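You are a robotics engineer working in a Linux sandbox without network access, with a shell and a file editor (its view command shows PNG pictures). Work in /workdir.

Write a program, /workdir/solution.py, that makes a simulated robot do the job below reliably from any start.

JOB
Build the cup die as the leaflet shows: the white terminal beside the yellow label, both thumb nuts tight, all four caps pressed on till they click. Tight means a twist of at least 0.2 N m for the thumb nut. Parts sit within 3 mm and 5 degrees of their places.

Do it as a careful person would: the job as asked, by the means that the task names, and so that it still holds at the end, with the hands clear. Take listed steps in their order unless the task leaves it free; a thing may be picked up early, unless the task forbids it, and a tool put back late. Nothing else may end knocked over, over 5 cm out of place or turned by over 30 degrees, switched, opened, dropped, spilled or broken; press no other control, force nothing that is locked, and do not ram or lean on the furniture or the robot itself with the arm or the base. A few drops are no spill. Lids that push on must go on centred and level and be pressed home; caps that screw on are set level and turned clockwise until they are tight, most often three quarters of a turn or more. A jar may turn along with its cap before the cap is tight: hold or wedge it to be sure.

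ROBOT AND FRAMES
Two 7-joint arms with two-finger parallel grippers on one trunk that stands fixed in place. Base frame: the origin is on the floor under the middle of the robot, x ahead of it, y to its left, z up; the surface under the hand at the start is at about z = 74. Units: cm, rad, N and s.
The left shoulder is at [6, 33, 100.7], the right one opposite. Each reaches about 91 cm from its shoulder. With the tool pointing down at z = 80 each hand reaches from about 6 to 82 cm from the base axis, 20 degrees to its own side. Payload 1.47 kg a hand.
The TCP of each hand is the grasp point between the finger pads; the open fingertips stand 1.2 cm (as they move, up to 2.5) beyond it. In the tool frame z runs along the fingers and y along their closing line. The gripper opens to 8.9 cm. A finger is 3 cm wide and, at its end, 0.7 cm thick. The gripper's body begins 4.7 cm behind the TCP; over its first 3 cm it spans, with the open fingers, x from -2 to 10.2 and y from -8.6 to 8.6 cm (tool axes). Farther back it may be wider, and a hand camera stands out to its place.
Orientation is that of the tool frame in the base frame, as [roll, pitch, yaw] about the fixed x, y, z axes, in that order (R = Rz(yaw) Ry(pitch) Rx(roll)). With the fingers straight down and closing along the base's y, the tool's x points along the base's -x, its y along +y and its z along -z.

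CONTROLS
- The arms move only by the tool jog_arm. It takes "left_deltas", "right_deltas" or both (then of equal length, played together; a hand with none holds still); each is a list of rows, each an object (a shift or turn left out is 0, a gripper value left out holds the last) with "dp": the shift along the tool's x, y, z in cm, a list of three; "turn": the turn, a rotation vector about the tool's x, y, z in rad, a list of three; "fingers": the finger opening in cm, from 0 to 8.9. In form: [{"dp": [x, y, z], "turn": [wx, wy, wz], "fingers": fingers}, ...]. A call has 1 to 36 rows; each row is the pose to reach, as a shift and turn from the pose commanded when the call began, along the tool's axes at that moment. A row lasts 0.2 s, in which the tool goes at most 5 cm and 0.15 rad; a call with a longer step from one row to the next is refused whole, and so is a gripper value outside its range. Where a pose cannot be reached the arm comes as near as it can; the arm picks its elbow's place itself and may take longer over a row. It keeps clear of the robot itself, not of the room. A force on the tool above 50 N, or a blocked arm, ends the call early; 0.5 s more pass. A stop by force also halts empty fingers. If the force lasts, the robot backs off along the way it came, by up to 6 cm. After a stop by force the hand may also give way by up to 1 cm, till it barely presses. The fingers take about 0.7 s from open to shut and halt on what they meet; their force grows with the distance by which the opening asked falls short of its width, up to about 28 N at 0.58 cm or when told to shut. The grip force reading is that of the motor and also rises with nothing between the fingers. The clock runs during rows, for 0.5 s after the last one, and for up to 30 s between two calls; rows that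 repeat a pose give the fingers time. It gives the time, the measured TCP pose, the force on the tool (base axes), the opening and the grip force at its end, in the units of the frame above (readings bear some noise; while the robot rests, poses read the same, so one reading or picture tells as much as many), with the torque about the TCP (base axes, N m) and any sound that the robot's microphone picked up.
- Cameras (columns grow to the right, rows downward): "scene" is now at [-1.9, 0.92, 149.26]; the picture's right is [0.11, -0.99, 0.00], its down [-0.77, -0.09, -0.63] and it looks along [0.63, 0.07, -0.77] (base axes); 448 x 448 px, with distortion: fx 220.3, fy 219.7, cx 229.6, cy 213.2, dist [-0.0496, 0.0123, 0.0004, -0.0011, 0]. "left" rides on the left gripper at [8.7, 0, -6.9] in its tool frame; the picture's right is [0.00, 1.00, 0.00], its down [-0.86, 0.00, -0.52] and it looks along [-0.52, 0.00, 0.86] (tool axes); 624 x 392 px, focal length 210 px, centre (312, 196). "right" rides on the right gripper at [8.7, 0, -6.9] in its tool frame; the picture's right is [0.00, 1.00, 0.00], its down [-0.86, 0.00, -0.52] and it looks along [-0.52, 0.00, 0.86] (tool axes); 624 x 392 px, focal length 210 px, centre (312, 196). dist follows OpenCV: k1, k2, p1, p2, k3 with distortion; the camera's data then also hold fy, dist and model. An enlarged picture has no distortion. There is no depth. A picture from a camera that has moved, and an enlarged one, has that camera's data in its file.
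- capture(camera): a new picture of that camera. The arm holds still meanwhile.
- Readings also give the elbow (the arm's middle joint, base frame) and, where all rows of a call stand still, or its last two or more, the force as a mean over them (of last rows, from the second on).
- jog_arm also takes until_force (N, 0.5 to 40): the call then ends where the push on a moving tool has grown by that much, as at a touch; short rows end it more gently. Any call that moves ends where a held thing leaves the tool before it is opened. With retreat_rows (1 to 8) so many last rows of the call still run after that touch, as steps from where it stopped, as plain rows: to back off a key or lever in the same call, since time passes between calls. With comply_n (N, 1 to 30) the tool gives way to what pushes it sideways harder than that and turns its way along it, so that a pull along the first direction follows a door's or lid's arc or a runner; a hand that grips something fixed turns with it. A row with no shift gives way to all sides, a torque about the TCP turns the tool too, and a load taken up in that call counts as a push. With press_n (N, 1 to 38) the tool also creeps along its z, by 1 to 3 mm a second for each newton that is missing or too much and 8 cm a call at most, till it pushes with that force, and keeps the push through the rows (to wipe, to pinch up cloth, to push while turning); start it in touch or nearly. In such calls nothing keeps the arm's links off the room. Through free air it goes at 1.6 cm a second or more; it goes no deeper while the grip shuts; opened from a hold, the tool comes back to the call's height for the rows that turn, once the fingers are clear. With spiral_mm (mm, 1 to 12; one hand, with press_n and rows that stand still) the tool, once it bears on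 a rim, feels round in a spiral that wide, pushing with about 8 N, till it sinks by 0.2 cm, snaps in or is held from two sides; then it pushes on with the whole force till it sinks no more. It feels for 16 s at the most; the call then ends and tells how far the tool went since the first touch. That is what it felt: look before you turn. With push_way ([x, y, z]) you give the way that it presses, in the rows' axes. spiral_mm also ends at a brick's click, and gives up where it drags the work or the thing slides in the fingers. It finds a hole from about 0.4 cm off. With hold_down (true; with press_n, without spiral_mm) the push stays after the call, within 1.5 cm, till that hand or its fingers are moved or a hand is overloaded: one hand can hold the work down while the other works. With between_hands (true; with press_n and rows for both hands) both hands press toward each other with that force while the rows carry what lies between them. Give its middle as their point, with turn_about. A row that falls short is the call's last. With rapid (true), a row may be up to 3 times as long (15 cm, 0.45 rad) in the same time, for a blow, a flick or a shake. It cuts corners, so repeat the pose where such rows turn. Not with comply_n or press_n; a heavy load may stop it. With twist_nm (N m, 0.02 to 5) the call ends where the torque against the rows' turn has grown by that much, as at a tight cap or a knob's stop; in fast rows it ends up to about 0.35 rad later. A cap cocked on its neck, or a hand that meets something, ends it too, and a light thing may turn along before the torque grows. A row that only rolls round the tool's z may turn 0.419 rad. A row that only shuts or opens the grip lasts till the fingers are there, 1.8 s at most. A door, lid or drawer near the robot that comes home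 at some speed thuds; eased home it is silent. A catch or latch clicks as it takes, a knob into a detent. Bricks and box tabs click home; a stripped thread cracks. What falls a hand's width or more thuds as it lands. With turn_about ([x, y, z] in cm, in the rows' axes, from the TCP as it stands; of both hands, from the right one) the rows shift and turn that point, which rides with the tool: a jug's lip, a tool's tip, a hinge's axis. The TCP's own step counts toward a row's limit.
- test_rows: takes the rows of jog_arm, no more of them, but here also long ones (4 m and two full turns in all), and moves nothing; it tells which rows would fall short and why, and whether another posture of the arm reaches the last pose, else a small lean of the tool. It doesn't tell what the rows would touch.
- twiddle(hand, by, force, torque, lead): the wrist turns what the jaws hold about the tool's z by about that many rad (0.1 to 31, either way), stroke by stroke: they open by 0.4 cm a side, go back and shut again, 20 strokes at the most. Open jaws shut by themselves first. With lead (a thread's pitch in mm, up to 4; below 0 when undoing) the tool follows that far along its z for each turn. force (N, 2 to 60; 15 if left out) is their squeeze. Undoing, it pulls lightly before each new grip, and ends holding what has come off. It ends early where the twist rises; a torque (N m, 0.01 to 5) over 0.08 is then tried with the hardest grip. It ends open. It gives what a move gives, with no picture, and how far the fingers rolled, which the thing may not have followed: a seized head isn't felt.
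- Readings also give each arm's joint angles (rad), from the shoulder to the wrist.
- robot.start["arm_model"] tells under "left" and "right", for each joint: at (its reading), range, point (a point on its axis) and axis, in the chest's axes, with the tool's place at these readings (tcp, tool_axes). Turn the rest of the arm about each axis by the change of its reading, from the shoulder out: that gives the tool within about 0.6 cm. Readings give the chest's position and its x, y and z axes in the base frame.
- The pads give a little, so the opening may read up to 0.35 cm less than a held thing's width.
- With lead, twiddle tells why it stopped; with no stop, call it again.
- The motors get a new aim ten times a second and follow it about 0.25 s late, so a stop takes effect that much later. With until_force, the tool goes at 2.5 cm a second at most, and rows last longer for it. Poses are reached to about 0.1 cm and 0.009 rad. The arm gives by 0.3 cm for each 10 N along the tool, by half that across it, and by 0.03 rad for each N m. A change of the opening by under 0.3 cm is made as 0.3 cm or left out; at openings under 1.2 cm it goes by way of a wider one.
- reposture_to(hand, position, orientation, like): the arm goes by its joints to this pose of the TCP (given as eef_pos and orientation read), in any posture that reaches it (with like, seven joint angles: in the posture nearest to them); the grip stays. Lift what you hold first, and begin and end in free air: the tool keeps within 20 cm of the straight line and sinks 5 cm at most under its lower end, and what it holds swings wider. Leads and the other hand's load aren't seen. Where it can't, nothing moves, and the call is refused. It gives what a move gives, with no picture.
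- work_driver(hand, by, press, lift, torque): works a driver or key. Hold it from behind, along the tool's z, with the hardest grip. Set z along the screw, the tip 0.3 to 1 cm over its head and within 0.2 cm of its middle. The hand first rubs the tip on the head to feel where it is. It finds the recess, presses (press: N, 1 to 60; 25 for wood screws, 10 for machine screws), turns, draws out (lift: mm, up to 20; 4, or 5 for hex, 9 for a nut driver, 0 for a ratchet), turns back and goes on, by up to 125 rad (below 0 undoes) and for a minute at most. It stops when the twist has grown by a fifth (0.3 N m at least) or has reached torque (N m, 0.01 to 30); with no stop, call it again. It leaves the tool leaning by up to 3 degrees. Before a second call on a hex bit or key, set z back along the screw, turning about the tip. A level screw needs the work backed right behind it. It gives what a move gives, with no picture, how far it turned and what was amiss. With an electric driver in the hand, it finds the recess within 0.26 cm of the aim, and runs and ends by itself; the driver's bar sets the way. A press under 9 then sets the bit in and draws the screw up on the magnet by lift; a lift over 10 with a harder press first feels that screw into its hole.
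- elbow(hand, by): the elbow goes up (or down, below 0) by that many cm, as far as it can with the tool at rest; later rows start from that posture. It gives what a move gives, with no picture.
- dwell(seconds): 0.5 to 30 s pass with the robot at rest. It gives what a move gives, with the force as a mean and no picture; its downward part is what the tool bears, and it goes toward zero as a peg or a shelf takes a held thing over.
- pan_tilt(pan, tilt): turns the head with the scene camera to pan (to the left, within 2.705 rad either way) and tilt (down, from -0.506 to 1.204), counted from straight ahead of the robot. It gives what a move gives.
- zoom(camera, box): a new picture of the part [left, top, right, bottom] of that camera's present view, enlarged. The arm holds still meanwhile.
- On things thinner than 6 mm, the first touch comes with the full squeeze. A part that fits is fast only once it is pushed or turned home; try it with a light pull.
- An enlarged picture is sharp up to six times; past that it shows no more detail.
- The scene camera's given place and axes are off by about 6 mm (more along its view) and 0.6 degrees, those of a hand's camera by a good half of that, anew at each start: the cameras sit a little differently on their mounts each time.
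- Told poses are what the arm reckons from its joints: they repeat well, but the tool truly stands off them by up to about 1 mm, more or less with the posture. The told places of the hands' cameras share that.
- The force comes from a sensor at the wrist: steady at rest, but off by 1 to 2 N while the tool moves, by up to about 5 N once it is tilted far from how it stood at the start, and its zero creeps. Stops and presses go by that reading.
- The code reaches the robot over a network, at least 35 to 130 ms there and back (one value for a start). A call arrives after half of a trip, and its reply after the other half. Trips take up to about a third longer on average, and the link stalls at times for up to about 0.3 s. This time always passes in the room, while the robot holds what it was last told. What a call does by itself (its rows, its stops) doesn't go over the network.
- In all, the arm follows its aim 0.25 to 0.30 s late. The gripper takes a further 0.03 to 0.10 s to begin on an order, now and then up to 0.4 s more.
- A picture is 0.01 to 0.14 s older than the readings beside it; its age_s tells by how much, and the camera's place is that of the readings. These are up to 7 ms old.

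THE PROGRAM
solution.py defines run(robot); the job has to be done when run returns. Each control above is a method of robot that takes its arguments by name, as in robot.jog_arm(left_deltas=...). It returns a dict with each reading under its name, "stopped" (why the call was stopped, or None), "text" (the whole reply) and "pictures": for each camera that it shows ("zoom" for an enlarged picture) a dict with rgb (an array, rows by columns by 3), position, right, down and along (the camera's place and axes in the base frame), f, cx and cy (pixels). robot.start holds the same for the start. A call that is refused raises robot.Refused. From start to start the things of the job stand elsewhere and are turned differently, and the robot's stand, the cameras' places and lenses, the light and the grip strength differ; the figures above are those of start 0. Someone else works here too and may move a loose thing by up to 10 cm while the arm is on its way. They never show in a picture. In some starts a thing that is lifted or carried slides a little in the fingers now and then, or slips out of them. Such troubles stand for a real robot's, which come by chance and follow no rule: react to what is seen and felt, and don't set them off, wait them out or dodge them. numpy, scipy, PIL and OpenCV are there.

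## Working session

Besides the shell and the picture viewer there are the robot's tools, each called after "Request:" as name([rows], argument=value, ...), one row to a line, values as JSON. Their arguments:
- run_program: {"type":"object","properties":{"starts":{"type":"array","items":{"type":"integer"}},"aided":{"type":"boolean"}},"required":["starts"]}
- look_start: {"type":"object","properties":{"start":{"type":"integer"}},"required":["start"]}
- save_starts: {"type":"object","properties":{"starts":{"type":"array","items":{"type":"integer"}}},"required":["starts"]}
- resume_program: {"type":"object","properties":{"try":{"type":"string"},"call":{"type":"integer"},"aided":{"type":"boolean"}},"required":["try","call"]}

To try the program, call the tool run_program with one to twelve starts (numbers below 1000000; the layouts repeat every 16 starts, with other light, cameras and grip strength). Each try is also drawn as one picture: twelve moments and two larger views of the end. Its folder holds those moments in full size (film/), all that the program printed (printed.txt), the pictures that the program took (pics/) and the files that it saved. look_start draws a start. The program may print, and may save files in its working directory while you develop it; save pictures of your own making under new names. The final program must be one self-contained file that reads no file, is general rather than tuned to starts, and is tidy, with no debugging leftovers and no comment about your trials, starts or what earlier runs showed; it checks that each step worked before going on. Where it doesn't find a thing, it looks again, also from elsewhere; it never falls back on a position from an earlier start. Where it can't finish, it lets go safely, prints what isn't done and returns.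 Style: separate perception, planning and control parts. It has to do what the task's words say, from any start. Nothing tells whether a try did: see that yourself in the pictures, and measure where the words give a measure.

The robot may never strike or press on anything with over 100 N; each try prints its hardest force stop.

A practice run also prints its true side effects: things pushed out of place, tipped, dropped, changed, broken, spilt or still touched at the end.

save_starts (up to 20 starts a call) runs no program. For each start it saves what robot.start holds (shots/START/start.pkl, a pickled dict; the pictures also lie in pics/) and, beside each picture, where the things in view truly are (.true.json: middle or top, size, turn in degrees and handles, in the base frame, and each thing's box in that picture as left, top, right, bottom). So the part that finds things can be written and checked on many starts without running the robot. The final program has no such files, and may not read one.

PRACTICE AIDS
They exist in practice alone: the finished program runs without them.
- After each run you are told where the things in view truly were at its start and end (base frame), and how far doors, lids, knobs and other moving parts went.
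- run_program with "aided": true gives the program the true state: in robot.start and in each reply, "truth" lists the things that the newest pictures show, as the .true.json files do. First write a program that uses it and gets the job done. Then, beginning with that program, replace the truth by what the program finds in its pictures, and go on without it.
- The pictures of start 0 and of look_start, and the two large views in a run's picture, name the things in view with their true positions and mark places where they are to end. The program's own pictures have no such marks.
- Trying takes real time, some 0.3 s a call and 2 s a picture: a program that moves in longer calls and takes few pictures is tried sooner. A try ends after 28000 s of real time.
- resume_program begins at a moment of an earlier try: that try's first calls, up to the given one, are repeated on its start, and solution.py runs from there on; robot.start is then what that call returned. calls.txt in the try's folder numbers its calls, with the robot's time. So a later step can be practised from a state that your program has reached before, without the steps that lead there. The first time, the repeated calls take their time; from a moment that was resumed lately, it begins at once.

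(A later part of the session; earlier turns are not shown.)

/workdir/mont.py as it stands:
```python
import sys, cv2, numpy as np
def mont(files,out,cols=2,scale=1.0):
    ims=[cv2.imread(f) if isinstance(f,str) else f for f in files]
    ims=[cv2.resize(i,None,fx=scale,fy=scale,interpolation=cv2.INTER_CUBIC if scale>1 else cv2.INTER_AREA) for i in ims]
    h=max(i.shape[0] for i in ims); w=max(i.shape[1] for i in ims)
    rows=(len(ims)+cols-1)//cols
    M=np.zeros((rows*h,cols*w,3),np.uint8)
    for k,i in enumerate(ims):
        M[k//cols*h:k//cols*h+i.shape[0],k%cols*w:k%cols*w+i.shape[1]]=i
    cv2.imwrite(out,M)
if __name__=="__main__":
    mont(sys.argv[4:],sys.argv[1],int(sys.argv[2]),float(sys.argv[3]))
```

View /workdir/v/a.png

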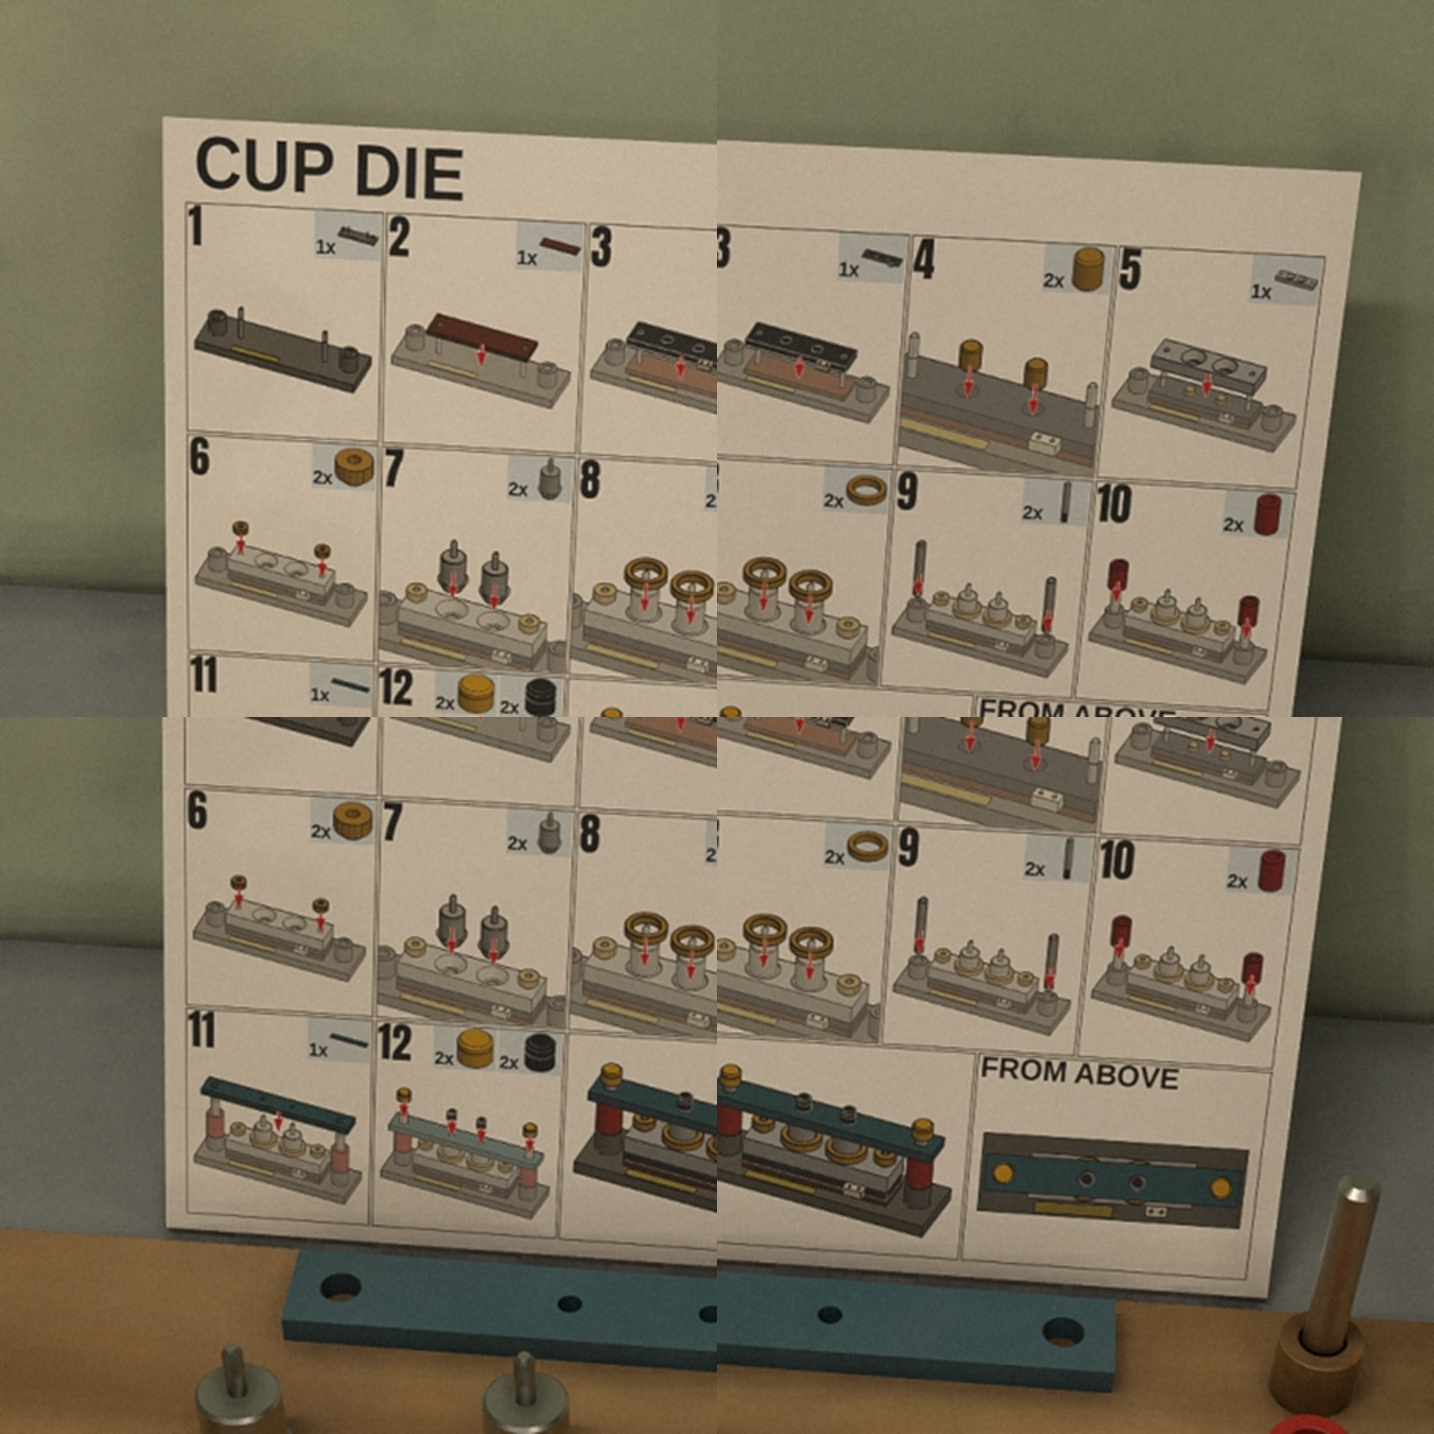

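View /workdir/v/b.png

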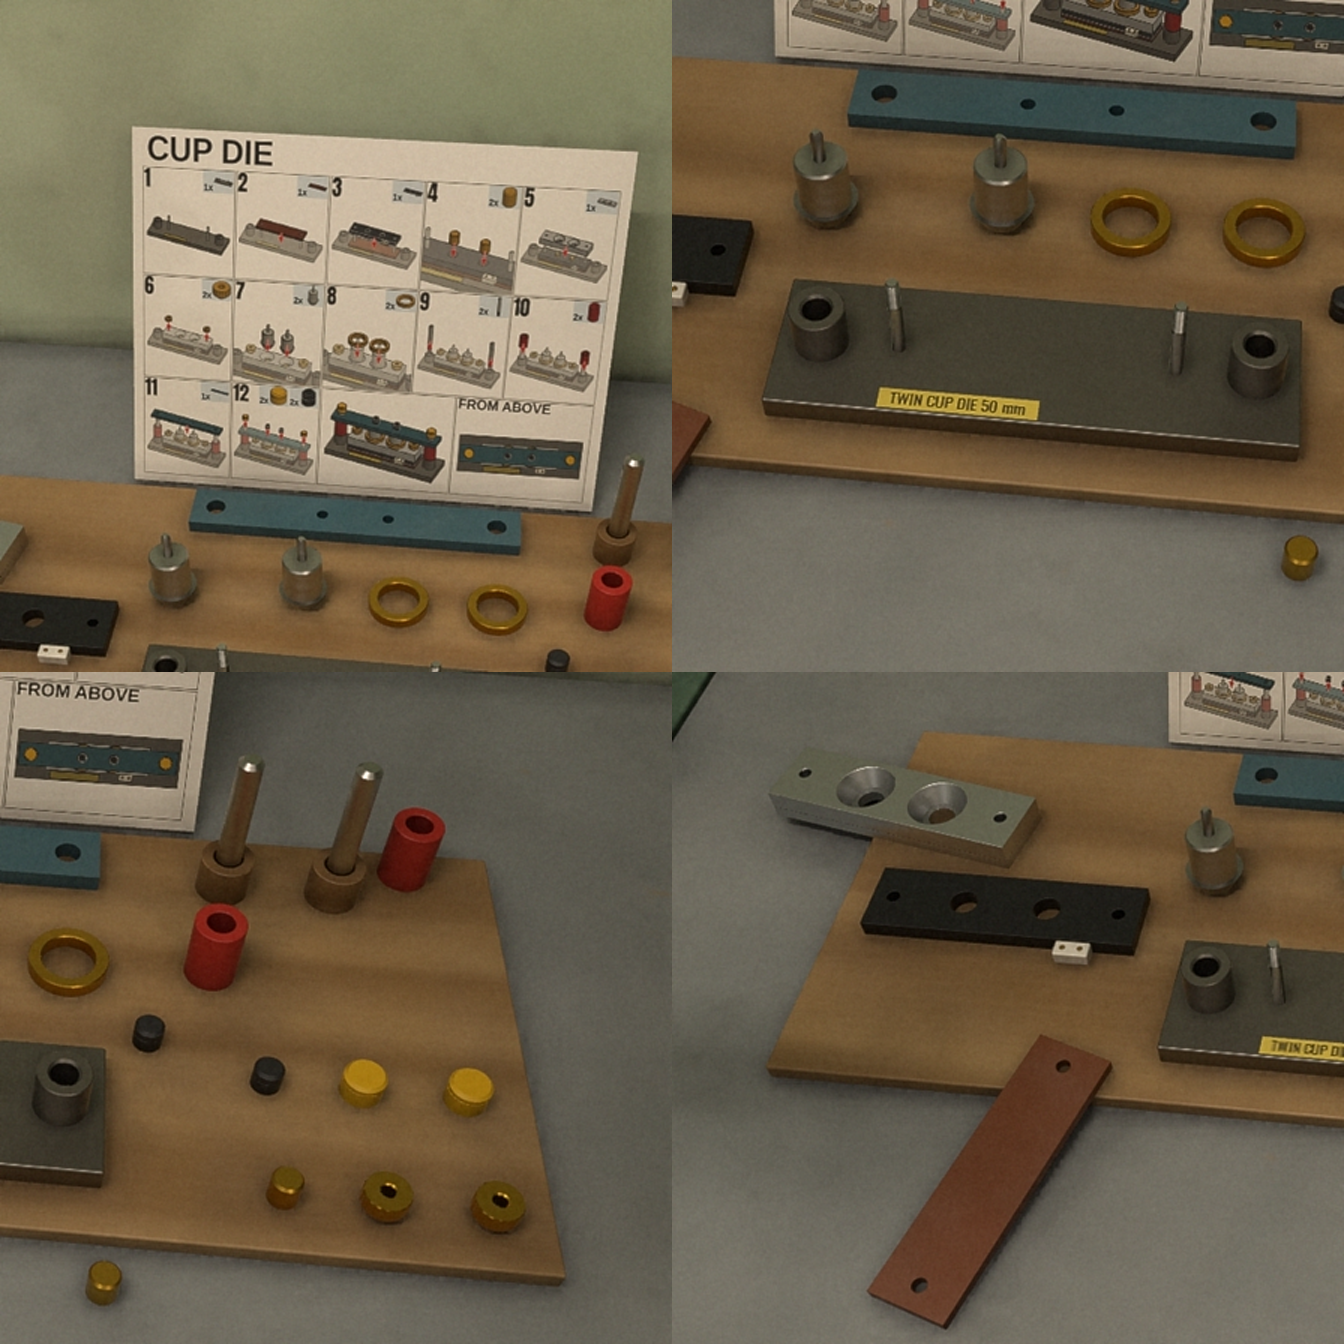

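```bash
cd /workdir; cat > lay.py <<'EOF'
import json,glob,pickle
for s in range(16):
    T={}
    for c in ('scene','left','right'):
        d=json.load(open(f'shots/{s}/pics/000_{c}.true.json'))
        for t in d['things']:
            T[(t['name'],tuple(t['centre']))]=t
    st=pickle.load(open(f'shots/{s}/start.pkl','rb'))
    print('== start',s,len(T),st['left_eef_pos'],st['right_eef_pos'],st['head pan, tilt'],st['pictures']['scene']['position'],st['pictures']['scene']['f'],st['pictures']['left']['f'],st['pictures']['right']['f'], st['chest position'])
    for k in sorted(T):
        t=T[k]; print('   %-17s'%t['name'],t['centre'],'yaw',t['yaw'],'tilt',t['tilt'],t['foot_top_z'], t['size'] if s==0 else '', {a:b for a,b in t.items() if a not in('name','centre','yaw','tilt','foot_top_z','size','box')} or '')
EOF
python3 lay.py
```

```text
== start 0 16 [35.91, 15.62, 108.52] [40.09, -23.07, 106.92] [0.11, 0.883] [ -1.9    0.92 149.26] 220.3 210.0 210.0 [0.01, -0.01, 100.69]
   cavity block      [68.7, 46.0, 76.3] yaw 79.0 tilt 0 [75.2, 77.4] [18.8, 5.2, 2.2] 
   cup punch         [64.8, 22.4, 78.7] yaw 134.0 tilt 0 [75.2, 82.3] [4.0, 4.0, 7.1] 
   cup punch         [65.5, 11.5, 78.7] yaw -90.0 tilt 0 [75.2, 82.3] [4.0, 4.0, 7.1] 
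   draw ring         [65.5, -4.7, 75.7] yaw -90.0 tilt 0 [75.2, 76.2] [5.0, 5.0, 1.0] 
   draw ring         [65.5, 3.5, 75.7] yaw -90.0 tilt 0 [75.2, 76.2] [5.0, 5.0, 1.0] 
   ejector plug      [43.1, -7.2, 75.0] yaw 165.0 tilt 0 [74.0, 76.0] [1.8, 1.8, 2.0] 
   ejector plug      [49.5, -17.0, 76.2] yaw -90.0 tilt 0 [75.2, 77.2] [1.8, 1.8, 2.0] 
   guide pillar      [73.5, -21.5, 80.7] yaw -90.0 tilt 0 [75.2, 86.2] [1.6, 1.6, 11.0] 
   guide pillar      [73.5, -14.5, 80.7] yaw -90.0 tilt 0 [75.2, 86.2] [1.6, 1.6, 11.0] 
   heater plate      [59.4, 36.0, 75.8] yaw -90.0 tilt 0 [75.2, 76.4] [18.8, 6.4, 1.2] 
   insulating plate  [40.0, 31.1, 75.1] yaw -17.0 tilt 4 [74.0, 76.3] [18.8, 5.2, 0.8] 
   punch cap         [60.0, -9.6, 76.0] yaw 60.0 tilt 0 [75.2, 76.9] [1.8, 1.8, 1.7] 
   punch plate       [74.5, 8.0, 75.8] yaw -90.0 tilt 0 [75.2, 76.4] [29.0, 4.2, 1.2] 
   rubber spring     [66.0, -13.5, 77.5] yaw -90.0 tilt 0 [75.2, 79.8] [3.2, 3.2, 4.6] 
   rubber spring     [75.9, -26.3, 77.5] yaw -176.0 tilt 0 [75.2, 79.8] [3.2, 3.2, 4.6] 
   thumb nut         [49.5, -22.5, 76.0] yaw 90.0 tilt 0 [75.2, 76.8] [2.7, 2.7, 1.6] 
== start 1 16 [37.39, 11.56, 107.92] [41.23, -33.92, 102.93] [0.023, 0.866] [ -2.09   0.19 149.82] 223.6 210.0 210.0 [-0.01, 0.01, 100.7]
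   cavity block      [78.1, 26.0, 76.3] yaw -93.0 tilt 0 [75.2, 77.4]  
   cup punch         [46.1, -17.6, 77.5] yaw 130.0 tilt 0 [74.0, 81.1]  
   cup punch         [67.1, 16.6, 78.7] yaw 25.0 tilt 0 [75.2, 82.3]  
   draw ring         [70.5, -14.7, 75.7] yaw -90.0 tilt 0 [75.2, 76.2]  
   draw ring         [70.5, -6.5, 75.7] yaw -90.0 tilt 0 [75.2, 76.2]  
   ejector plug      [45.8, -11.2, 75.0] yaw 148.0 tilt 0 [74.0, 76.0]  
   ejector plug      [54.5, -27.0, 76.2] yaw -90.0 tilt 0 [75.2, 77.2]  
   guide pillar      [78.5, -31.5, 80.7] yaw -90.0 tilt 0 [75.2, 86.2]  
   guide pillar      [78.5, -24.5, 80.7] yaw -90.0 tilt 0 [75.2, 86.2]  
   heater plate      [66.6, 34.8, 75.8] yaw 90.0 tilt 0 [75.2, 76.4]  
   insulating plate  [52.2, 28.0, 75.6] yaw 101.0 tilt 0 [75.2, 76.0]  
   punch cap         [62.5, -21.5, 76.0] yaw 90.0 tilt 0 [75.2, 76.9]  
   punch plate       [79.5, -4.9, 75.8] yaw -91.0 tilt 0 [75.2, 76.4]  
   rubber spring     [71.0, -23.5, 77.5] yaw -90.0 tilt 0 [75.2, 79.8]  
   rubber spring     [73.5, -40.1, 77.5] yaw 128.0 tilt 0 [75.2, 79.8]  
   thumb nut         [54.5, -32.5, 76.0] yaw 90.0 tilt 0 [75.2, 76.8]  
== start 2 16 [44.01, 14.25, 102.45] [42.55, -18.2, 107.69] [0.22, 0.906] [ -2.5    1.72 149.5 ] 190.8 210.0 210.0 [-0.0, 0.0, 100.7]
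   cavity block      [68.7, 44.5, 76.3] yaw -82.0 tilt 0 [75.2, 77.4]  
   cup punch         [40.0, 12.8, 77.5] yaw 74.0 tilt 0 [74.0, 81.1]  
   cup punch         [56.8, 26.8, 78.7] yaw -173.0 tilt 0 [75.2, 82.3]  
   draw ring         [65.5, -4.7, 75.7] yaw -90.0 tilt 0 [75.2, 76.2]  
   draw ring         [65.5, 3.5, 75.7] yaw -90.0 tilt 0 [75.2, 76.2]  
   ejector plug      [42.6, 0.9, 75.0] yaw -12.0 tilt 0 [74.0, 76.0]  
   ejector plug      [49.5, -17.0, 76.2] yaw -90.0 tilt 0 [75.2, 77.2]  
   guide pillar      [73.5, -21.5, 80.7] yaw -90.0 tilt 0 [75.2, 86.2]  
   guide pillar      [73.5, -14.5, 80.7] yaw -90.0 tilt 0 [75.2, 86.2]  
   heater plate      [56.4, 44.1, 75.8] yaw -116.0 tilt 0 [75.2, 76.4]  
   insulating plate  [37.9, 34.8, 74.4] yaw 103.0 tilt 0 [74.0, 74.8]  
   punch cap         [57.5, -11.5, 76.0] yaw 90.0 tilt 0 [75.2, 76.9]  
   punch plate       [74.5, 8.0, 75.8] yaw -90.0 tilt 0 [75.2, 76.4]  
   rubber spring     [66.0, -13.5, 77.5] yaw -90.0 tilt 0 [75.2, 79.8]  
   rubber spring     [75.3, -26.1, 77.5] yaw 172.0 tilt 0 [75.2, 79.8]  
   thumb nut         [49.5, -22.5, 76.0] yaw 90.0 tilt 0 [75.2, 76.8]  
== start 3 16 [38.98, 4.07, 106.6] [38.19, -26.11, 106.98] [0.009, 0.92] [-2.4000e+00  6.0000e-02  1.4939e+02] 252.4 210.0 210.0 [-0.01, -0.0, 100.7]
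   cavity block      [72.9, 23.4, 76.3] yaw 81.0 tilt 0 [75.2, 77.4]  
   cup punch         [41.5, 2.0, 77.5] yaw 175.0 tilt 0 [74.0, 81.1]  
   cup punch         [65.5, 9.0, 78.7] yaw -90.0 tilt 0 [75.2, 82.3]  
   draw ring         [35.6, -6.6, 74.5] yaw -164.0 tilt 0 [74.0, 75.0]  
   draw ring         [65.5, -6.5, 75.7] yaw -90.0 tilt 0 [75.2, 76.2]  
   ejector plug      [49.5, -27.0, 76.2] yaw -90.0 tilt 0 [75.2, 77.2]  
   ejector plug      [49.5, -21.5, 76.2] yaw -90.0 tilt 0 [75.2, 77.2]  
   guide pillar      [73.5, -31.5, 80.7] yaw -90.0 tilt 0 [75.2, 86.2]  
   guide pillar      [73.5, -24.5, 80.7] yaw -90.0 tilt 0 [75.2, 86.2]  
   heater plate      [62.6, 35.5, 75.8] yaw -97.0 tilt 0 [75.2, 76.4]  
   insulating plate  [46.1, 24.2, 75.6] yaw 67.0 tilt 0 [75.2, 76.0]  
   punch cap         [55.1, -20.1, 76.0] yaw 63.0 tilt 0 [75.2, 76.9]  
   punch plate       [74.5, -2.0, 75.8] yaw -90.0 tilt 0 [75.2, 76.4]  
   rubber spring     [66.0, -23.5, 77.5] yaw -90.0 tilt 0 [75.2, 79.8]  
   rubber spring     [81.6, -35.5, 75.5] yaw 94.0 tilt 90 [73.6, 77.5]  
   thumb nut         [49.5, -32.5, 76.0] yaw 90.0 tilt 0 [75.2, 76.8]  
== start 4 16 [45.27, 9.63, 103.18] [40.27, -29.19, 104.5] [0.086, 0.92] [ -2.44   0.65 149.38] 209.5 210.0 210.0 [0.01, 0.01, 100.71]
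   cavity block      [74.5, 37.5, 76.3] yaw -51.0 tilt 0 [75.2, 77.4]  
   cup punch         [40.2, 9.8, 77.5] yaw 169.0 tilt 0 [74.0, 81.1]  
   cup punch         [41.2, 2.8, 77.5] yaw -88.0 tilt 0 [74.0, 81.1]  
   draw ring         [65.5, -9.7, 75.7] yaw -90.0 tilt 0 [75.2, 76.2]  
   draw ring         [65.5, -1.5, 75.7] yaw -90.0 tilt 0 [75.2, 76.2]  
   ejector plug      [40.0, -14.3, 75.0] yaw -62.0 tilt 0 [74.0, 76.0]  
   ejector plug      [49.5, -22.0, 76.2] yaw -90.0 tilt 0 [75.2, 77.2]  
   guide pillar      [73.5, -26.5, 80.7] yaw -90.0 tilt 0 [75.2, 86.2]  
   guide pillar      [73.5, -19.5, 80.7] yaw -90.0 tilt 0 [75.2, 86.2]  
   heater plate      [59.4, 31.0, 75.8] yaw -90.0 tilt 0 [75.2, 76.4]  
   insulating plate  [43.5, 31.3, 75.3] yaw 45.0 tilt 6 [74.0, 76.7]  
   punch cap         [59.7, -15.2, 76.0] yaw -20.0 tilt 0 [75.2, 76.9]  
   punch plate       [74.5, 3.0, 75.8] yaw -90.0 tilt 0 [75.2, 76.4]  
   rubber spring     [66.0, -18.5, 77.5] yaw -90.0 tilt 0 [75.2, 79.8]  
   rubber spring     [79.6, -33.8, 76.3] yaw -2.0 tilt 0 [74.0, 78.6]  
   thumb nut         [49.5, -27.5, 76.0] yaw 90.0 tilt 0 [75.2, 76.8]  
== start 5 16 [45.67, 7.46, 101.96] [45.06, -45.55, 103.63] [-0.056, 0.876] [ -2.15  -0.45 149.74] 258.2 210.0 210.0 [-0.0, -0.01, 100.69]
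   cavity block      [75.1, 28.0, 76.3] yaw 71.0 tilt 0 [75.2, 77.4]  
   cup punch         [41.2, -13.1, 77.5] yaw 93.0 tilt 0 [74.0, 81.1]  
   cup punch         [65.5, 4.0, 78.7] yaw -90.0 tilt 0 [75.2, 82.3]  
   draw ring         [65.5, -19.7, 75.7] yaw -90.0 tilt 0 [75.2, 76.2]  
   draw ring         [65.5, -11.5, 75.7] yaw -90.0 tilt 0 [75.2, 76.2]  
   ejector plug      [49.5, -32.0, 76.2] yaw -90.0 tilt 0 [75.2, 77.2]  
   ejector plug      [53.4, -26.2, 76.2] yaw -3.0 tilt 0 [75.2, 77.2]  
   guide pillar      [73.5, -36.5, 80.7] yaw -90.0 tilt 0 [75.2, 86.2]  
   guide pillar      [73.5, -29.5, 80.7] yaw -90.0 tilt 0 [75.2, 86.2]  
   heater plate      [59.4, 21.0, 75.8] yaw -90.0 tilt 0 [75.2, 76.4]  
   insulating plate  [38.3, 15.0, 74.4] yaw 98.0 tilt 0 [74.0, 74.8]  
   punch cap         [61.1, -24.8, 76.0] yaw -5.0 tilt 0 [75.2, 76.9]  
   punch plate       [74.5, -7.0, 75.8] yaw -90.0 tilt 0 [75.2, 76.4]  
   rubber spring     [42.6, -20.0, 76.3] yaw -96.0 tilt 0 [74.0, 78.6]  
   rubber spring     [79.9, -39.5, 76.3] yaw 143.0 tilt 0 [74.0, 78.6]  
   thumb nut         [49.5, -37.5, 76.0] yaw 90.0 tilt 0 [75.2, 76.8]  
== start 6 16 [42.68, 17.85, 105.97] [48.47, -25.11, 101.55] [0.066, 0.958] [ -2.66   0.51 149.09] 199.4 210.0 210.0 [-0.01, 0.01, 100.71]
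   cavity block      [75.2, 38.5, 76.3] yaw -162.0 tilt 0 [75.2, 77.4]  
   cup punch         [63.7, 16.0, 78.7] yaw -67.0 tilt 0 [75.2, 82.3]  
   cup punch         [65.5, 6.5, 78.7] yaw -90.0 tilt 0 [75.2, 82.3]  
   draw ring         [30.6, 10.5, 74.5] yaw -77.0 tilt 0 [74.0, 75.0]  
   draw ring         [65.5, -9.7, 75.7] yaw -90.0 tilt 0 [75.2, 76.2]  
   ejector plug      [42.7, 2.8, 75.0] yaw 161.0 tilt 0 [74.0, 76.0]  
   ejector plug      [49.5, -22.0, 76.2] yaw -90.0 tilt 0 [75.2, 77.2]  
   guide pillar      [73.5, -26.5, 80.7] yaw -90.0 tilt 0 [75.2, 86.2]  
   guide pillar      [73.5, -19.5, 80.7] yaw -90.0 tilt 0 [75.2, 86.2]  
   heater plate      [59.4, 31.0, 75.8] yaw -90.0 tilt 0 [75.2, 76.4]  
   insulating plate  [43.8, 36.1, 75.3] yaw -117.0 tilt 8 [74.0, 76.6]  
   punch cap         [57.5, -16.5, 76.0] yaw 90.0 tilt 0 [75.2, 76.9]  
   punch plate       [74.5, 3.0, 75.8] yaw -90.0 tilt 0 [75.2, 76.4]  
   rubber spring     [66.0, -18.5, 77.5] yaw -90.0 tilt 0 [75.2, 79.8]  
   rubber spring     [77.5, -31.7, 77.5] yaw 95.0 tilt 0 [75.2, 79.8]  
   thumb nut         [49.5, -27.5, 76.0] yaw 90.0 tilt 0 [75.2, 76.8]  
== start 7 16 [44.33, 13.15, 104.93] [39.25, -24.49, 104.31] [-0.012, 0.88] [-2.170e+00 -1.000e-01  1.497e+02] 197.1 210.0 210.0 [-0.0, -0.01, 100.7]
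   cavity block      [77.3, 31.6, 76.3] yaw -35.0 tilt 0 [75.2, 77.4]  
   cup punch         [65.5, 1.5, 78.7] yaw -90.0 tilt 0 [75.2, 82.3]  
   cup punch         [65.5, 12.4, 78.7] yaw 107.0 tilt 0 [75.2, 82.3]  
   draw ring         [65.5, -14.7, 75.7] yaw -90.0 tilt 0 [75.2, 76.2]  
   draw ring         [65.5, -6.5, 75.7] yaw -90.0 tilt 0 [75.2, 76.2]  
   ejector plug      [40.5, -0.8, 75.0] yaw -8.0 tilt 0 [74.0, 76.0]  
   ejector plug      [49.5, -27.0, 76.2] yaw -90.0 tilt 0 [75.2, 77.2]  
   guide pillar      [73.5, -31.5, 80.7] yaw -90.0 tilt 0 [75.2, 86.2]  
   guide pillar      [73.5, -24.5, 80.7] yaw -90.0 tilt 0 [75.2, 86.2]  
   heater plate      [59.4, 26.0, 75.8] yaw -90.0 tilt 0 [75.2, 76.4]  
   insulating plate  [45.6, 26.9, 75.5] yaw -67.0 tilt 11 [74.0, 77.1]  
   punch cap         [60.2, -19.6, 76.0] yaw 41.0 tilt 0 [75.2, 76.9]  
   punch plate       [74.5, -2.0, 75.8] yaw -90.0 tilt 0 [75.2, 76.4]  
   rubber spring     [66.0, -23.5, 77.5] yaw -90.0 tilt 0 [75.2, 79.8]  
   rubber spring     [74.3, -35.7, 77.5] yaw -2.0 tilt 0 [75.2, 79.8]  
   thumb nut         [49.5, -32.5, 76.0] yaw 90.0 tilt 0 [75.2, 76.8]  
== start 8 16 [38.54, 7.14, 105.69] [39.41, -24.37, 110.36] [0.07, 0.855] [ -1.86   0.59 149.71] 196.2 210.0 210.0 [0.0, 0.0, 100.7]
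   cavity block      [74.5, 31.0, 76.3] yaw -90.0 tilt 0 [75.2, 77.4]  
   cup punch         [45.2, 10.2, 77.5] yaw -47.0 tilt 0 [74.0, 81.1]  
   cup punch         [67.0, 15.6, 78.7] yaw -144.0 tilt 0 [75.2, 82.3]  
   draw ring         [70.5, -9.7, 75.7] yaw -90.0 tilt 0 [75.2, 76.2]  
   draw ring         [70.5, -1.5, 75.7] yaw -90.0 tilt 0 [75.2, 76.2]  
   ejector plug      [46.1, -15.5, 75.0] yaw 127.0 tilt 0 [74.0, 76.0]  
   ejector plug      [54.5, -22.0, 76.2] yaw -90.0 tilt 0 [75.2, 77.2]  
   guide pillar      [78.5, -26.5, 80.7] yaw -90.0 tilt 0 [75.2, 86.2]  
   guide pillar      [78.5, -19.5, 80.7] yaw -90.0 tilt 0 [75.2, 86.2]  
   heater plate      [64.4, 31.0, 75.8] yaw -90.0 tilt 0 [75.2, 76.4]  
   insulating plate  [49.8, 29.1, 75.4] yaw 130.0 tilt 7 [74.0, 76.9]  
   punch cap         [59.0, -16.5, 76.0] yaw 103.0 tilt 0 [75.2, 76.9]  
   punch plate       [79.5, 3.0, 75.8] yaw -90.0 tilt 0 [75.2, 76.4]  
   rubber spring     [71.0, -18.5, 77.5] yaw -90.0 tilt 0 [75.2, 79.8]  
   rubber spring     [80.5, -34.8, 77.5] yaw -58.0 tilt 0 [75.2, 79.8]  
   thumb nut         [54.5, -27.5, 76.0] yaw 90.0 tilt 0 [75.2, 76.8]  
== start 9 16 [42.91, 17.38, 103.01] [42.13, -19.17, 103.67] [0.086, 0.967] [ -2.73   0.64 149.03] 218.6 210.0 210.0 [-0.02, -0.01, 100.71]
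   cavity block      [71.4, 35.1, 76.3] yaw 67.0 tilt 0 [75.2, 77.4]  
   cup punch         [43.1, 21.4, 77.5] yaw 5.0 tilt 0 [74.0, 81.1]  
   cup punch         [65.5, 6.5, 78.7] yaw -90.0 tilt 0 [75.2, 82.3]  
   draw ring         [35.0, -10.8, 74.5] yaw -82.0 tilt 0 [74.0, 75.0]  
   draw ring         [65.5, -1.5, 75.7] yaw -90.0 tilt 0 [75.2, 76.2]  
   ejector plug      [40.4, -3.0, 75.0] yaw 81.0 tilt 0 [74.0, 76.0]  
   ejector plug      [49.5, -22.0, 76.2] yaw -90.0 tilt 0 [75.2, 77.2]  
   guide pillar      [73.5, -26.5, 80.7] yaw -90.0 tilt 0 [75.2, 86.2]  
   guide pillar      [73.5, -19.5, 80.7] yaw -90.0 tilt 0 [75.2, 86.2]  
   heater plate      [59.4, 31.0, 75.8] yaw -90.0 tilt 0 [75.2, 76.4]  
   insulating plate  [50.5, 31.0, 75.6] yaw -90.0 tilt 0 [75.2, 76.0]  
   punch cap         [60.4, -15.9, 76.0] yaw 155.0 tilt 0 [75.2, 76.9]  
   punch plate       [74.5, 3.0, 75.8] yaw -90.0 tilt 0 [75.2, 76.4]  
   rubber spring     [55.5, -15.9, 77.5] yaw -92.0 tilt 0 [75.2, 79.8]  
   rubber spring     [68.4, -17.5, 77.5] yaw -129.0 tilt 0 [75.2, 79.8]  
   thumb nut         [49.5, -27.5, 76.0] yaw 90.0 tilt 0 [75.2, 76.8]  
== start 10 16 [38.93, 3.95, 107.91] [43.94, -49.13, 109.11] [-0.084, 0.712] [ -1.34  -0.75 151.13] 187.1 210.0 210.0 [0.0, -0.01, 100.69]
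   cavity block      [73.8, 17.9, 76.3] yaw 25.0 tilt 0 [75.2, 77.4]  
   cup punch         [40.3, 4.9, 77.5] yaw -169.0 tilt 0 [74.0, 81.1]  
   cup punch         [49.2, 6.7, 78.7] yaw -7.0 tilt 0 [75.2, 82.3]  
   draw ring         [65.5, -24.7, 75.7] yaw -90.0 tilt 0 [75.2, 76.2]  
   draw ring         [65.5, -16.5, 75.7] yaw -90.0 tilt 0 [75.2, 76.2]  
   ejector plug      [42.4, -16.0, 75.0] yaw -51.0 tilt 0 [74.0, 76.0]  
   ejector plug      [49.5, -37.0, 76.2] yaw -90.0 tilt 0 [75.2, 77.2]  
   guide pillar      [73.5, -41.5, 80.7] yaw -90.0 tilt 0 [75.2, 86.2]  
   guide pillar      [73.5, -34.5, 80.7] yaw -90.0 tilt 0 [75.2, 86.2]  
   heater plate      [59.4, 16.0, 75.8] yaw -90.0 tilt 0 [75.2, 76.4]  
   insulating plate  [45.2, 22.9, 75.4] yaw 86.0 tilt 18 [74.0, 76.7]  
   punch cap         [57.5, -31.5, 76.0] yaw 90.0 tilt 0 [75.2, 76.9]  
   punch plate       [74.5, -12.0, 75.8] yaw -90.0 tilt 0 [75.2, 76.4]  
   rubber spring     [66.0, -33.5, 77.5] yaw -90.0 tilt 0 [75.2, 79.8]  
   rubber spring     [83.0, -45.0, 75.5] yaw -96.0 tilt 90 [73.3, 77.8]  
   thumb nut         [49.5, -42.5, 76.0] yaw 90.0 tilt 0 [75.2, 76.8]  
== start 11 16 [44.23, 13.56, 100.96] [55.34, -29.8, 99.55] [0.148, 0.93] [ -2.56   1.15 149.31] 217.9 210.0 210.0 [0.01, -0.0, 100.72]
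   cavity block      [80.3, 38.5, 76.3] yaw -77.0 tilt 0 [75.2, 77.4]  
   cup punch         [46.6, -1.6, 77.5] yaw 148.0 tilt 0 [74.0, 81.1]  
   cup punch         [56.3, 21.7, 78.7] yaw 164.0 tilt 0 [75.2, 82.3]  
   draw ring         [70.5, -9.7, 75.7] yaw -90.0 tilt 0 [75.2, 76.2]  
   draw ring         [70.5, -1.5, 75.7] yaw -90.0 tilt 0 [75.2, 76.2]  
   ejector plug      [47.4, -14.6, 75.0] yaw -35.0 tilt 0 [74.0, 76.0]  
   ejector plug      [54.5, -22.0, 76.2] yaw -90.0 tilt 0 [75.2, 77.2]  
   guide pillar      [78.5, -26.5, 80.7] yaw -90.0 tilt 0 [75.2, 86.2]  
   guide pillar      [78.5, -19.5, 80.7] yaw -90.0 tilt 0 [75.2, 86.2]  
   heater plate      [68.3, 29.0, 75.8] yaw -89.0 tilt 0 [75.2, 76.4]  
   insulating plate  [42.6, 32.7, 74.4] yaw 69.0 tilt 0 [74.0, 74.8]  
   punch cap         [65.7, -16.2, 76.0] yaw 145.0 tilt 0 [75.2, 76.9]  
   punch plate       [79.5, 3.0, 75.8] yaw -90.0 tilt 0 [75.2, 76.4]  
   rubber spring     [70.4, -15.6, 77.5] yaw 22.0 tilt 0 [75.2, 79.8]  
   rubber spring     [71.0, -25.5, 77.5] yaw -90.0 tilt 0 [75.2, 79.8]  
   thumb nut         [54.5, -27.5, 76.0] yaw 90.0 tilt 0 [75.2, 76.8]  
== start 12 16 [44.97, 10.99, 105.57] [41.4, -20.67, 102.27] [0.059, 0.841] [ -1.96   0.48 150.03] 258.0 210.0 210.0 [0.02, -0.0, 100.69]
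   cavity block      [81.3, 38.0, 76.3] yaw -170.0 tilt 0 [75.2, 77.4]  
   cup punch         [67.0, 19.3, 78.7] yaw -7.0 tilt 0 [75.2, 82.3]  
   cup punch         [70.5, 6.5, 78.7] yaw -90.0 tilt 0 [75.2, 82.3]  
   draw ring         [44.9, -4.2, 74.5] yaw -29.0 tilt 0 [74.0, 75.0]  
   draw ring         [70.5, -9.7, 75.7] yaw -90.0 tilt 0 [75.2, 76.2]  
   ejector plug      [45.1, 2.0, 75.0] yaw -91.0 tilt 0 [74.0, 76.0]  
   ejector plug      [54.5, -22.0, 76.2] yaw -90.0 tilt 0 [75.2, 77.2]  
   guide pillar      [78.5, -26.5, 80.7] yaw -90.0 tilt 0 [75.2, 86.2]  
   guide pillar      [78.5, -19.5, 80.7] yaw -90.0 tilt 0 [75.2, 86.2]  
   heater plate      [66.5, 32.5, 75.8] yaw -88.0 tilt 0 [75.2, 76.4]  
   insulating plate  [51.6, 27.1, 75.6] yaw -143.0 tilt 0 [75.2, 76.0]  
   punch cap         [62.5, -16.5, 76.0] yaw 90.0 tilt 0 [75.2, 76.9]  
   punch plate       [79.5, 3.0, 75.8] yaw -90.0 tilt 0 [75.2, 76.4]  
   rubber spring     [71.0, -18.5, 77.5] yaw -90.0 tilt 0 [75.2, 79.8]  
   rubber spring     [73.5, -28.4, 77.5] yaw 157.0 tilt 0 [75.2, 79.8]  
   thumb nut         [54.5, -27.5, 76.0] yaw 90.0 tilt 0 [75.2, 76.8]  
== start 13 16 [38.9, 4.21, 109.26] [43.32, -43.94, 106.97] [-0.136, 0.878] [ -2.23  -1.09 149.73] 202.2 210.0 210.0 [0.01, 0.0, 100.71]
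   cavity block      [78.3, 15.2, 76.3] yaw 167.0 tilt 7 [74.0, 78.5]  
   cup punch         [39.5, -11.1, 77.5] yaw 163.0 tilt 0 [74.0, 81.1]  
   cup punch         [65.5, -1.0, 78.7] yaw -90.0 tilt 0 [75.2, 82.3]  
   draw ring         [65.5, -24.7, 75.7] yaw -90.0 tilt 0 [75.2, 76.2]  
   draw ring         [65.5, -16.5, 75.7] yaw -90.0 tilt 0 [75.2, 76.2]  
   ejector plug      [49.5, -37.0, 76.2] yaw -90.0 tilt 0 [75.2, 77.2]  
   ejector plug      [49.5, -31.5, 76.2] yaw -90.0 tilt 0 [75.2, 77.2]  
   guide pillar      [73.5, -41.5, 80.7] yaw -90.0 tilt 0 [75.2, 86.2]  
   guide pillar      [73.5, -34.5, 80.7] yaw -90.0 tilt 0 [75.2, 86.2]  
   heater plate      [59.4, 16.0, 75.8] yaw -90.0 tilt 0 [75.2, 76.4]  
   insulating plate  [45.0, 20.2, 75.4] yaw 103.0 tilt 13 [74.0, 76.8]  
   punch cap         [57.5, -31.5, 76.0] yaw 90.0 tilt 0 [75.2, 76.9]  
   punch plate       [74.5, -12.0, 75.8] yaw -90.0 tilt 0 [75.2, 76.4]  
   rubber spring     [66.0, -33.5, 77.5] yaw -90.0 tilt 0 [75.2, 79.8]  
   rubber spring     [74.0, -49.0, 77.5] yaw 7.0 tilt 0 [75.2, 79.8]  
   thumb nut         [49.5, -42.5, 76.0] yaw 90.0 tilt 0 [75.2, 76.8]  
== start 14 16 [44.1, 14.03, 106.45] [37.41, -27.21, 110.21] [0.037, 0.836] [ -1.92   0.31 150.06] 217.6 210.0 210.0 [0.0, 0.0, 100.69]
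   cavity block      [69.5, 31.0, 76.3] yaw -90.0 tilt 0 [75.2, 77.4]  
   cup punch         [41.2, 6.9, 77.5] yaw 18.0 tilt 0 [74.0, 81.1]  
   cup punch         [65.5, 6.5, 78.7] yaw -90.0 tilt 0 [75.2, 82.3]  
   draw ring         [65.5, -9.7, 75.7] yaw -90.0 tilt 0 [75.2, 76.2]  
   draw ring         [65.5, -1.5, 75.7] yaw -90.0 tilt 0 [75.2, 76.2]  
   ejector plug      [46.4, -16.8, 76.2] yaw -179.0 tilt 0 [75.2, 77.2]  
   ejector plug      [49.5, -22.0, 76.2] yaw -90.0 tilt 0 [75.2, 77.2]  
   guide pillar      [73.5, -26.5, 80.7] yaw -90.0 tilt 0 [75.2, 86.2]  
   guide pillar      [73.5, -19.5, 80.7] yaw -90.0 tilt 0 [75.2, 86.2]  
   heater plate      [58.2, 35.4, 75.8] yaw -103.0 tilt 0 [75.2, 76.4]  
   insulating plate  [48.0, 31.1, 75.6] yaw 95.0 tilt 0 [75.2, 76.0]  
   punch cap         [55.1, -15.0, 76.0] yaw 133.0 tilt 0 [75.2, 76.9]  
   punch plate       [75.8, 4.0, 75.8] yaw -91.0 tilt 0 [75.2, 76.4]  
   rubber spring     [66.0, -18.5, 77.5] yaw -90.0 tilt 0 [75.2, 79.8]  
   rubber spring     [77.5, -35.4, 77.5] yaw 120.0 tilt 0 [75.2, 79.8]  
   thumb nut         [49.5, -27.5, 76.0] yaw 90.0 tilt 0 [75.2, 76.8]  
== start 15 16 [43.83, 14.81, 105.18] [40.38, -22.65, 107.39] [0.061, 0.853] [ -2.03   0.5  149.93] 215.1 210.0 210.0 [0.01, -0.02, 100.69]
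   cavity block      [74.5, 31.0, 76.3] yaw -90.0 tilt 0 [75.2, 77.4]  
   cup punch         [70.5, 6.5, 78.7] yaw -90.0 tilt 0 [75.2, 82.3]  
   cup punch         [70.5, 14.0, 78.7] yaw -90.0 tilt 0 [75.2, 82.3]  
   draw ring         [70.5, -9.7, 75.7] yaw -90.0 tilt 0 [75.2, 76.2]  
   draw ring         [70.5, -1.5, 75.7] yaw -90.0 tilt 0 [75.2, 76.2]  
   ejector plug      [45.1, -0.3, 75.0] yaw 77.0 tilt 0 [74.0, 76.0]  
   ejector plug      [54.5, -22.0, 76.2] yaw -90.0 tilt 0 [75.2, 77.2]  
   guide pillar      [78.5, -26.5, 80.7] yaw -90.0 tilt 0 [75.2, 86.2]  
   guide pillar      [78.5, -19.5, 80.7] yaw -90.0 tilt 0 [75.2, 86.2]  
   heater plate      [64.4, 31.0, 75.8] yaw -90.0 tilt 0 [75.2, 76.4]  
   insulating plate  [53.2, 35.2, 75.6] yaw 66.0 tilt 0 [75.2, 76.0]  
   punch cap         [65.4, -15.5, 76.0] yaw -150.0 tilt 0 [75.2, 76.9]  
   punch plate       [79.5, 3.0, 75.8] yaw -90.0 tilt 0 [75.2, 76.4]  
   rubber spring     [71.0, -18.5, 77.5] yaw -90.0 tilt 0 [75.2, 79.8]  
   rubber spring     [74.2, -40.3, 75.6] yaw 176.0 tilt 90 [73.5, 77.7]  
   thumb nut         [54.5, -27.5, 76.0] yaw 90.0 tilt 0 [75.2, 76.8]  
```

```bash
cd /workdir; python3 - <<'EOF'
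import cv2
from mont import mont
ims=[cv2.imread(f'shots/{s}/pics/000_scene.png')[90:310,60:400] for s in range(16)]
mont(ims,'v/a.png',4,1.4)
EOF
```

```text
(no output)
```

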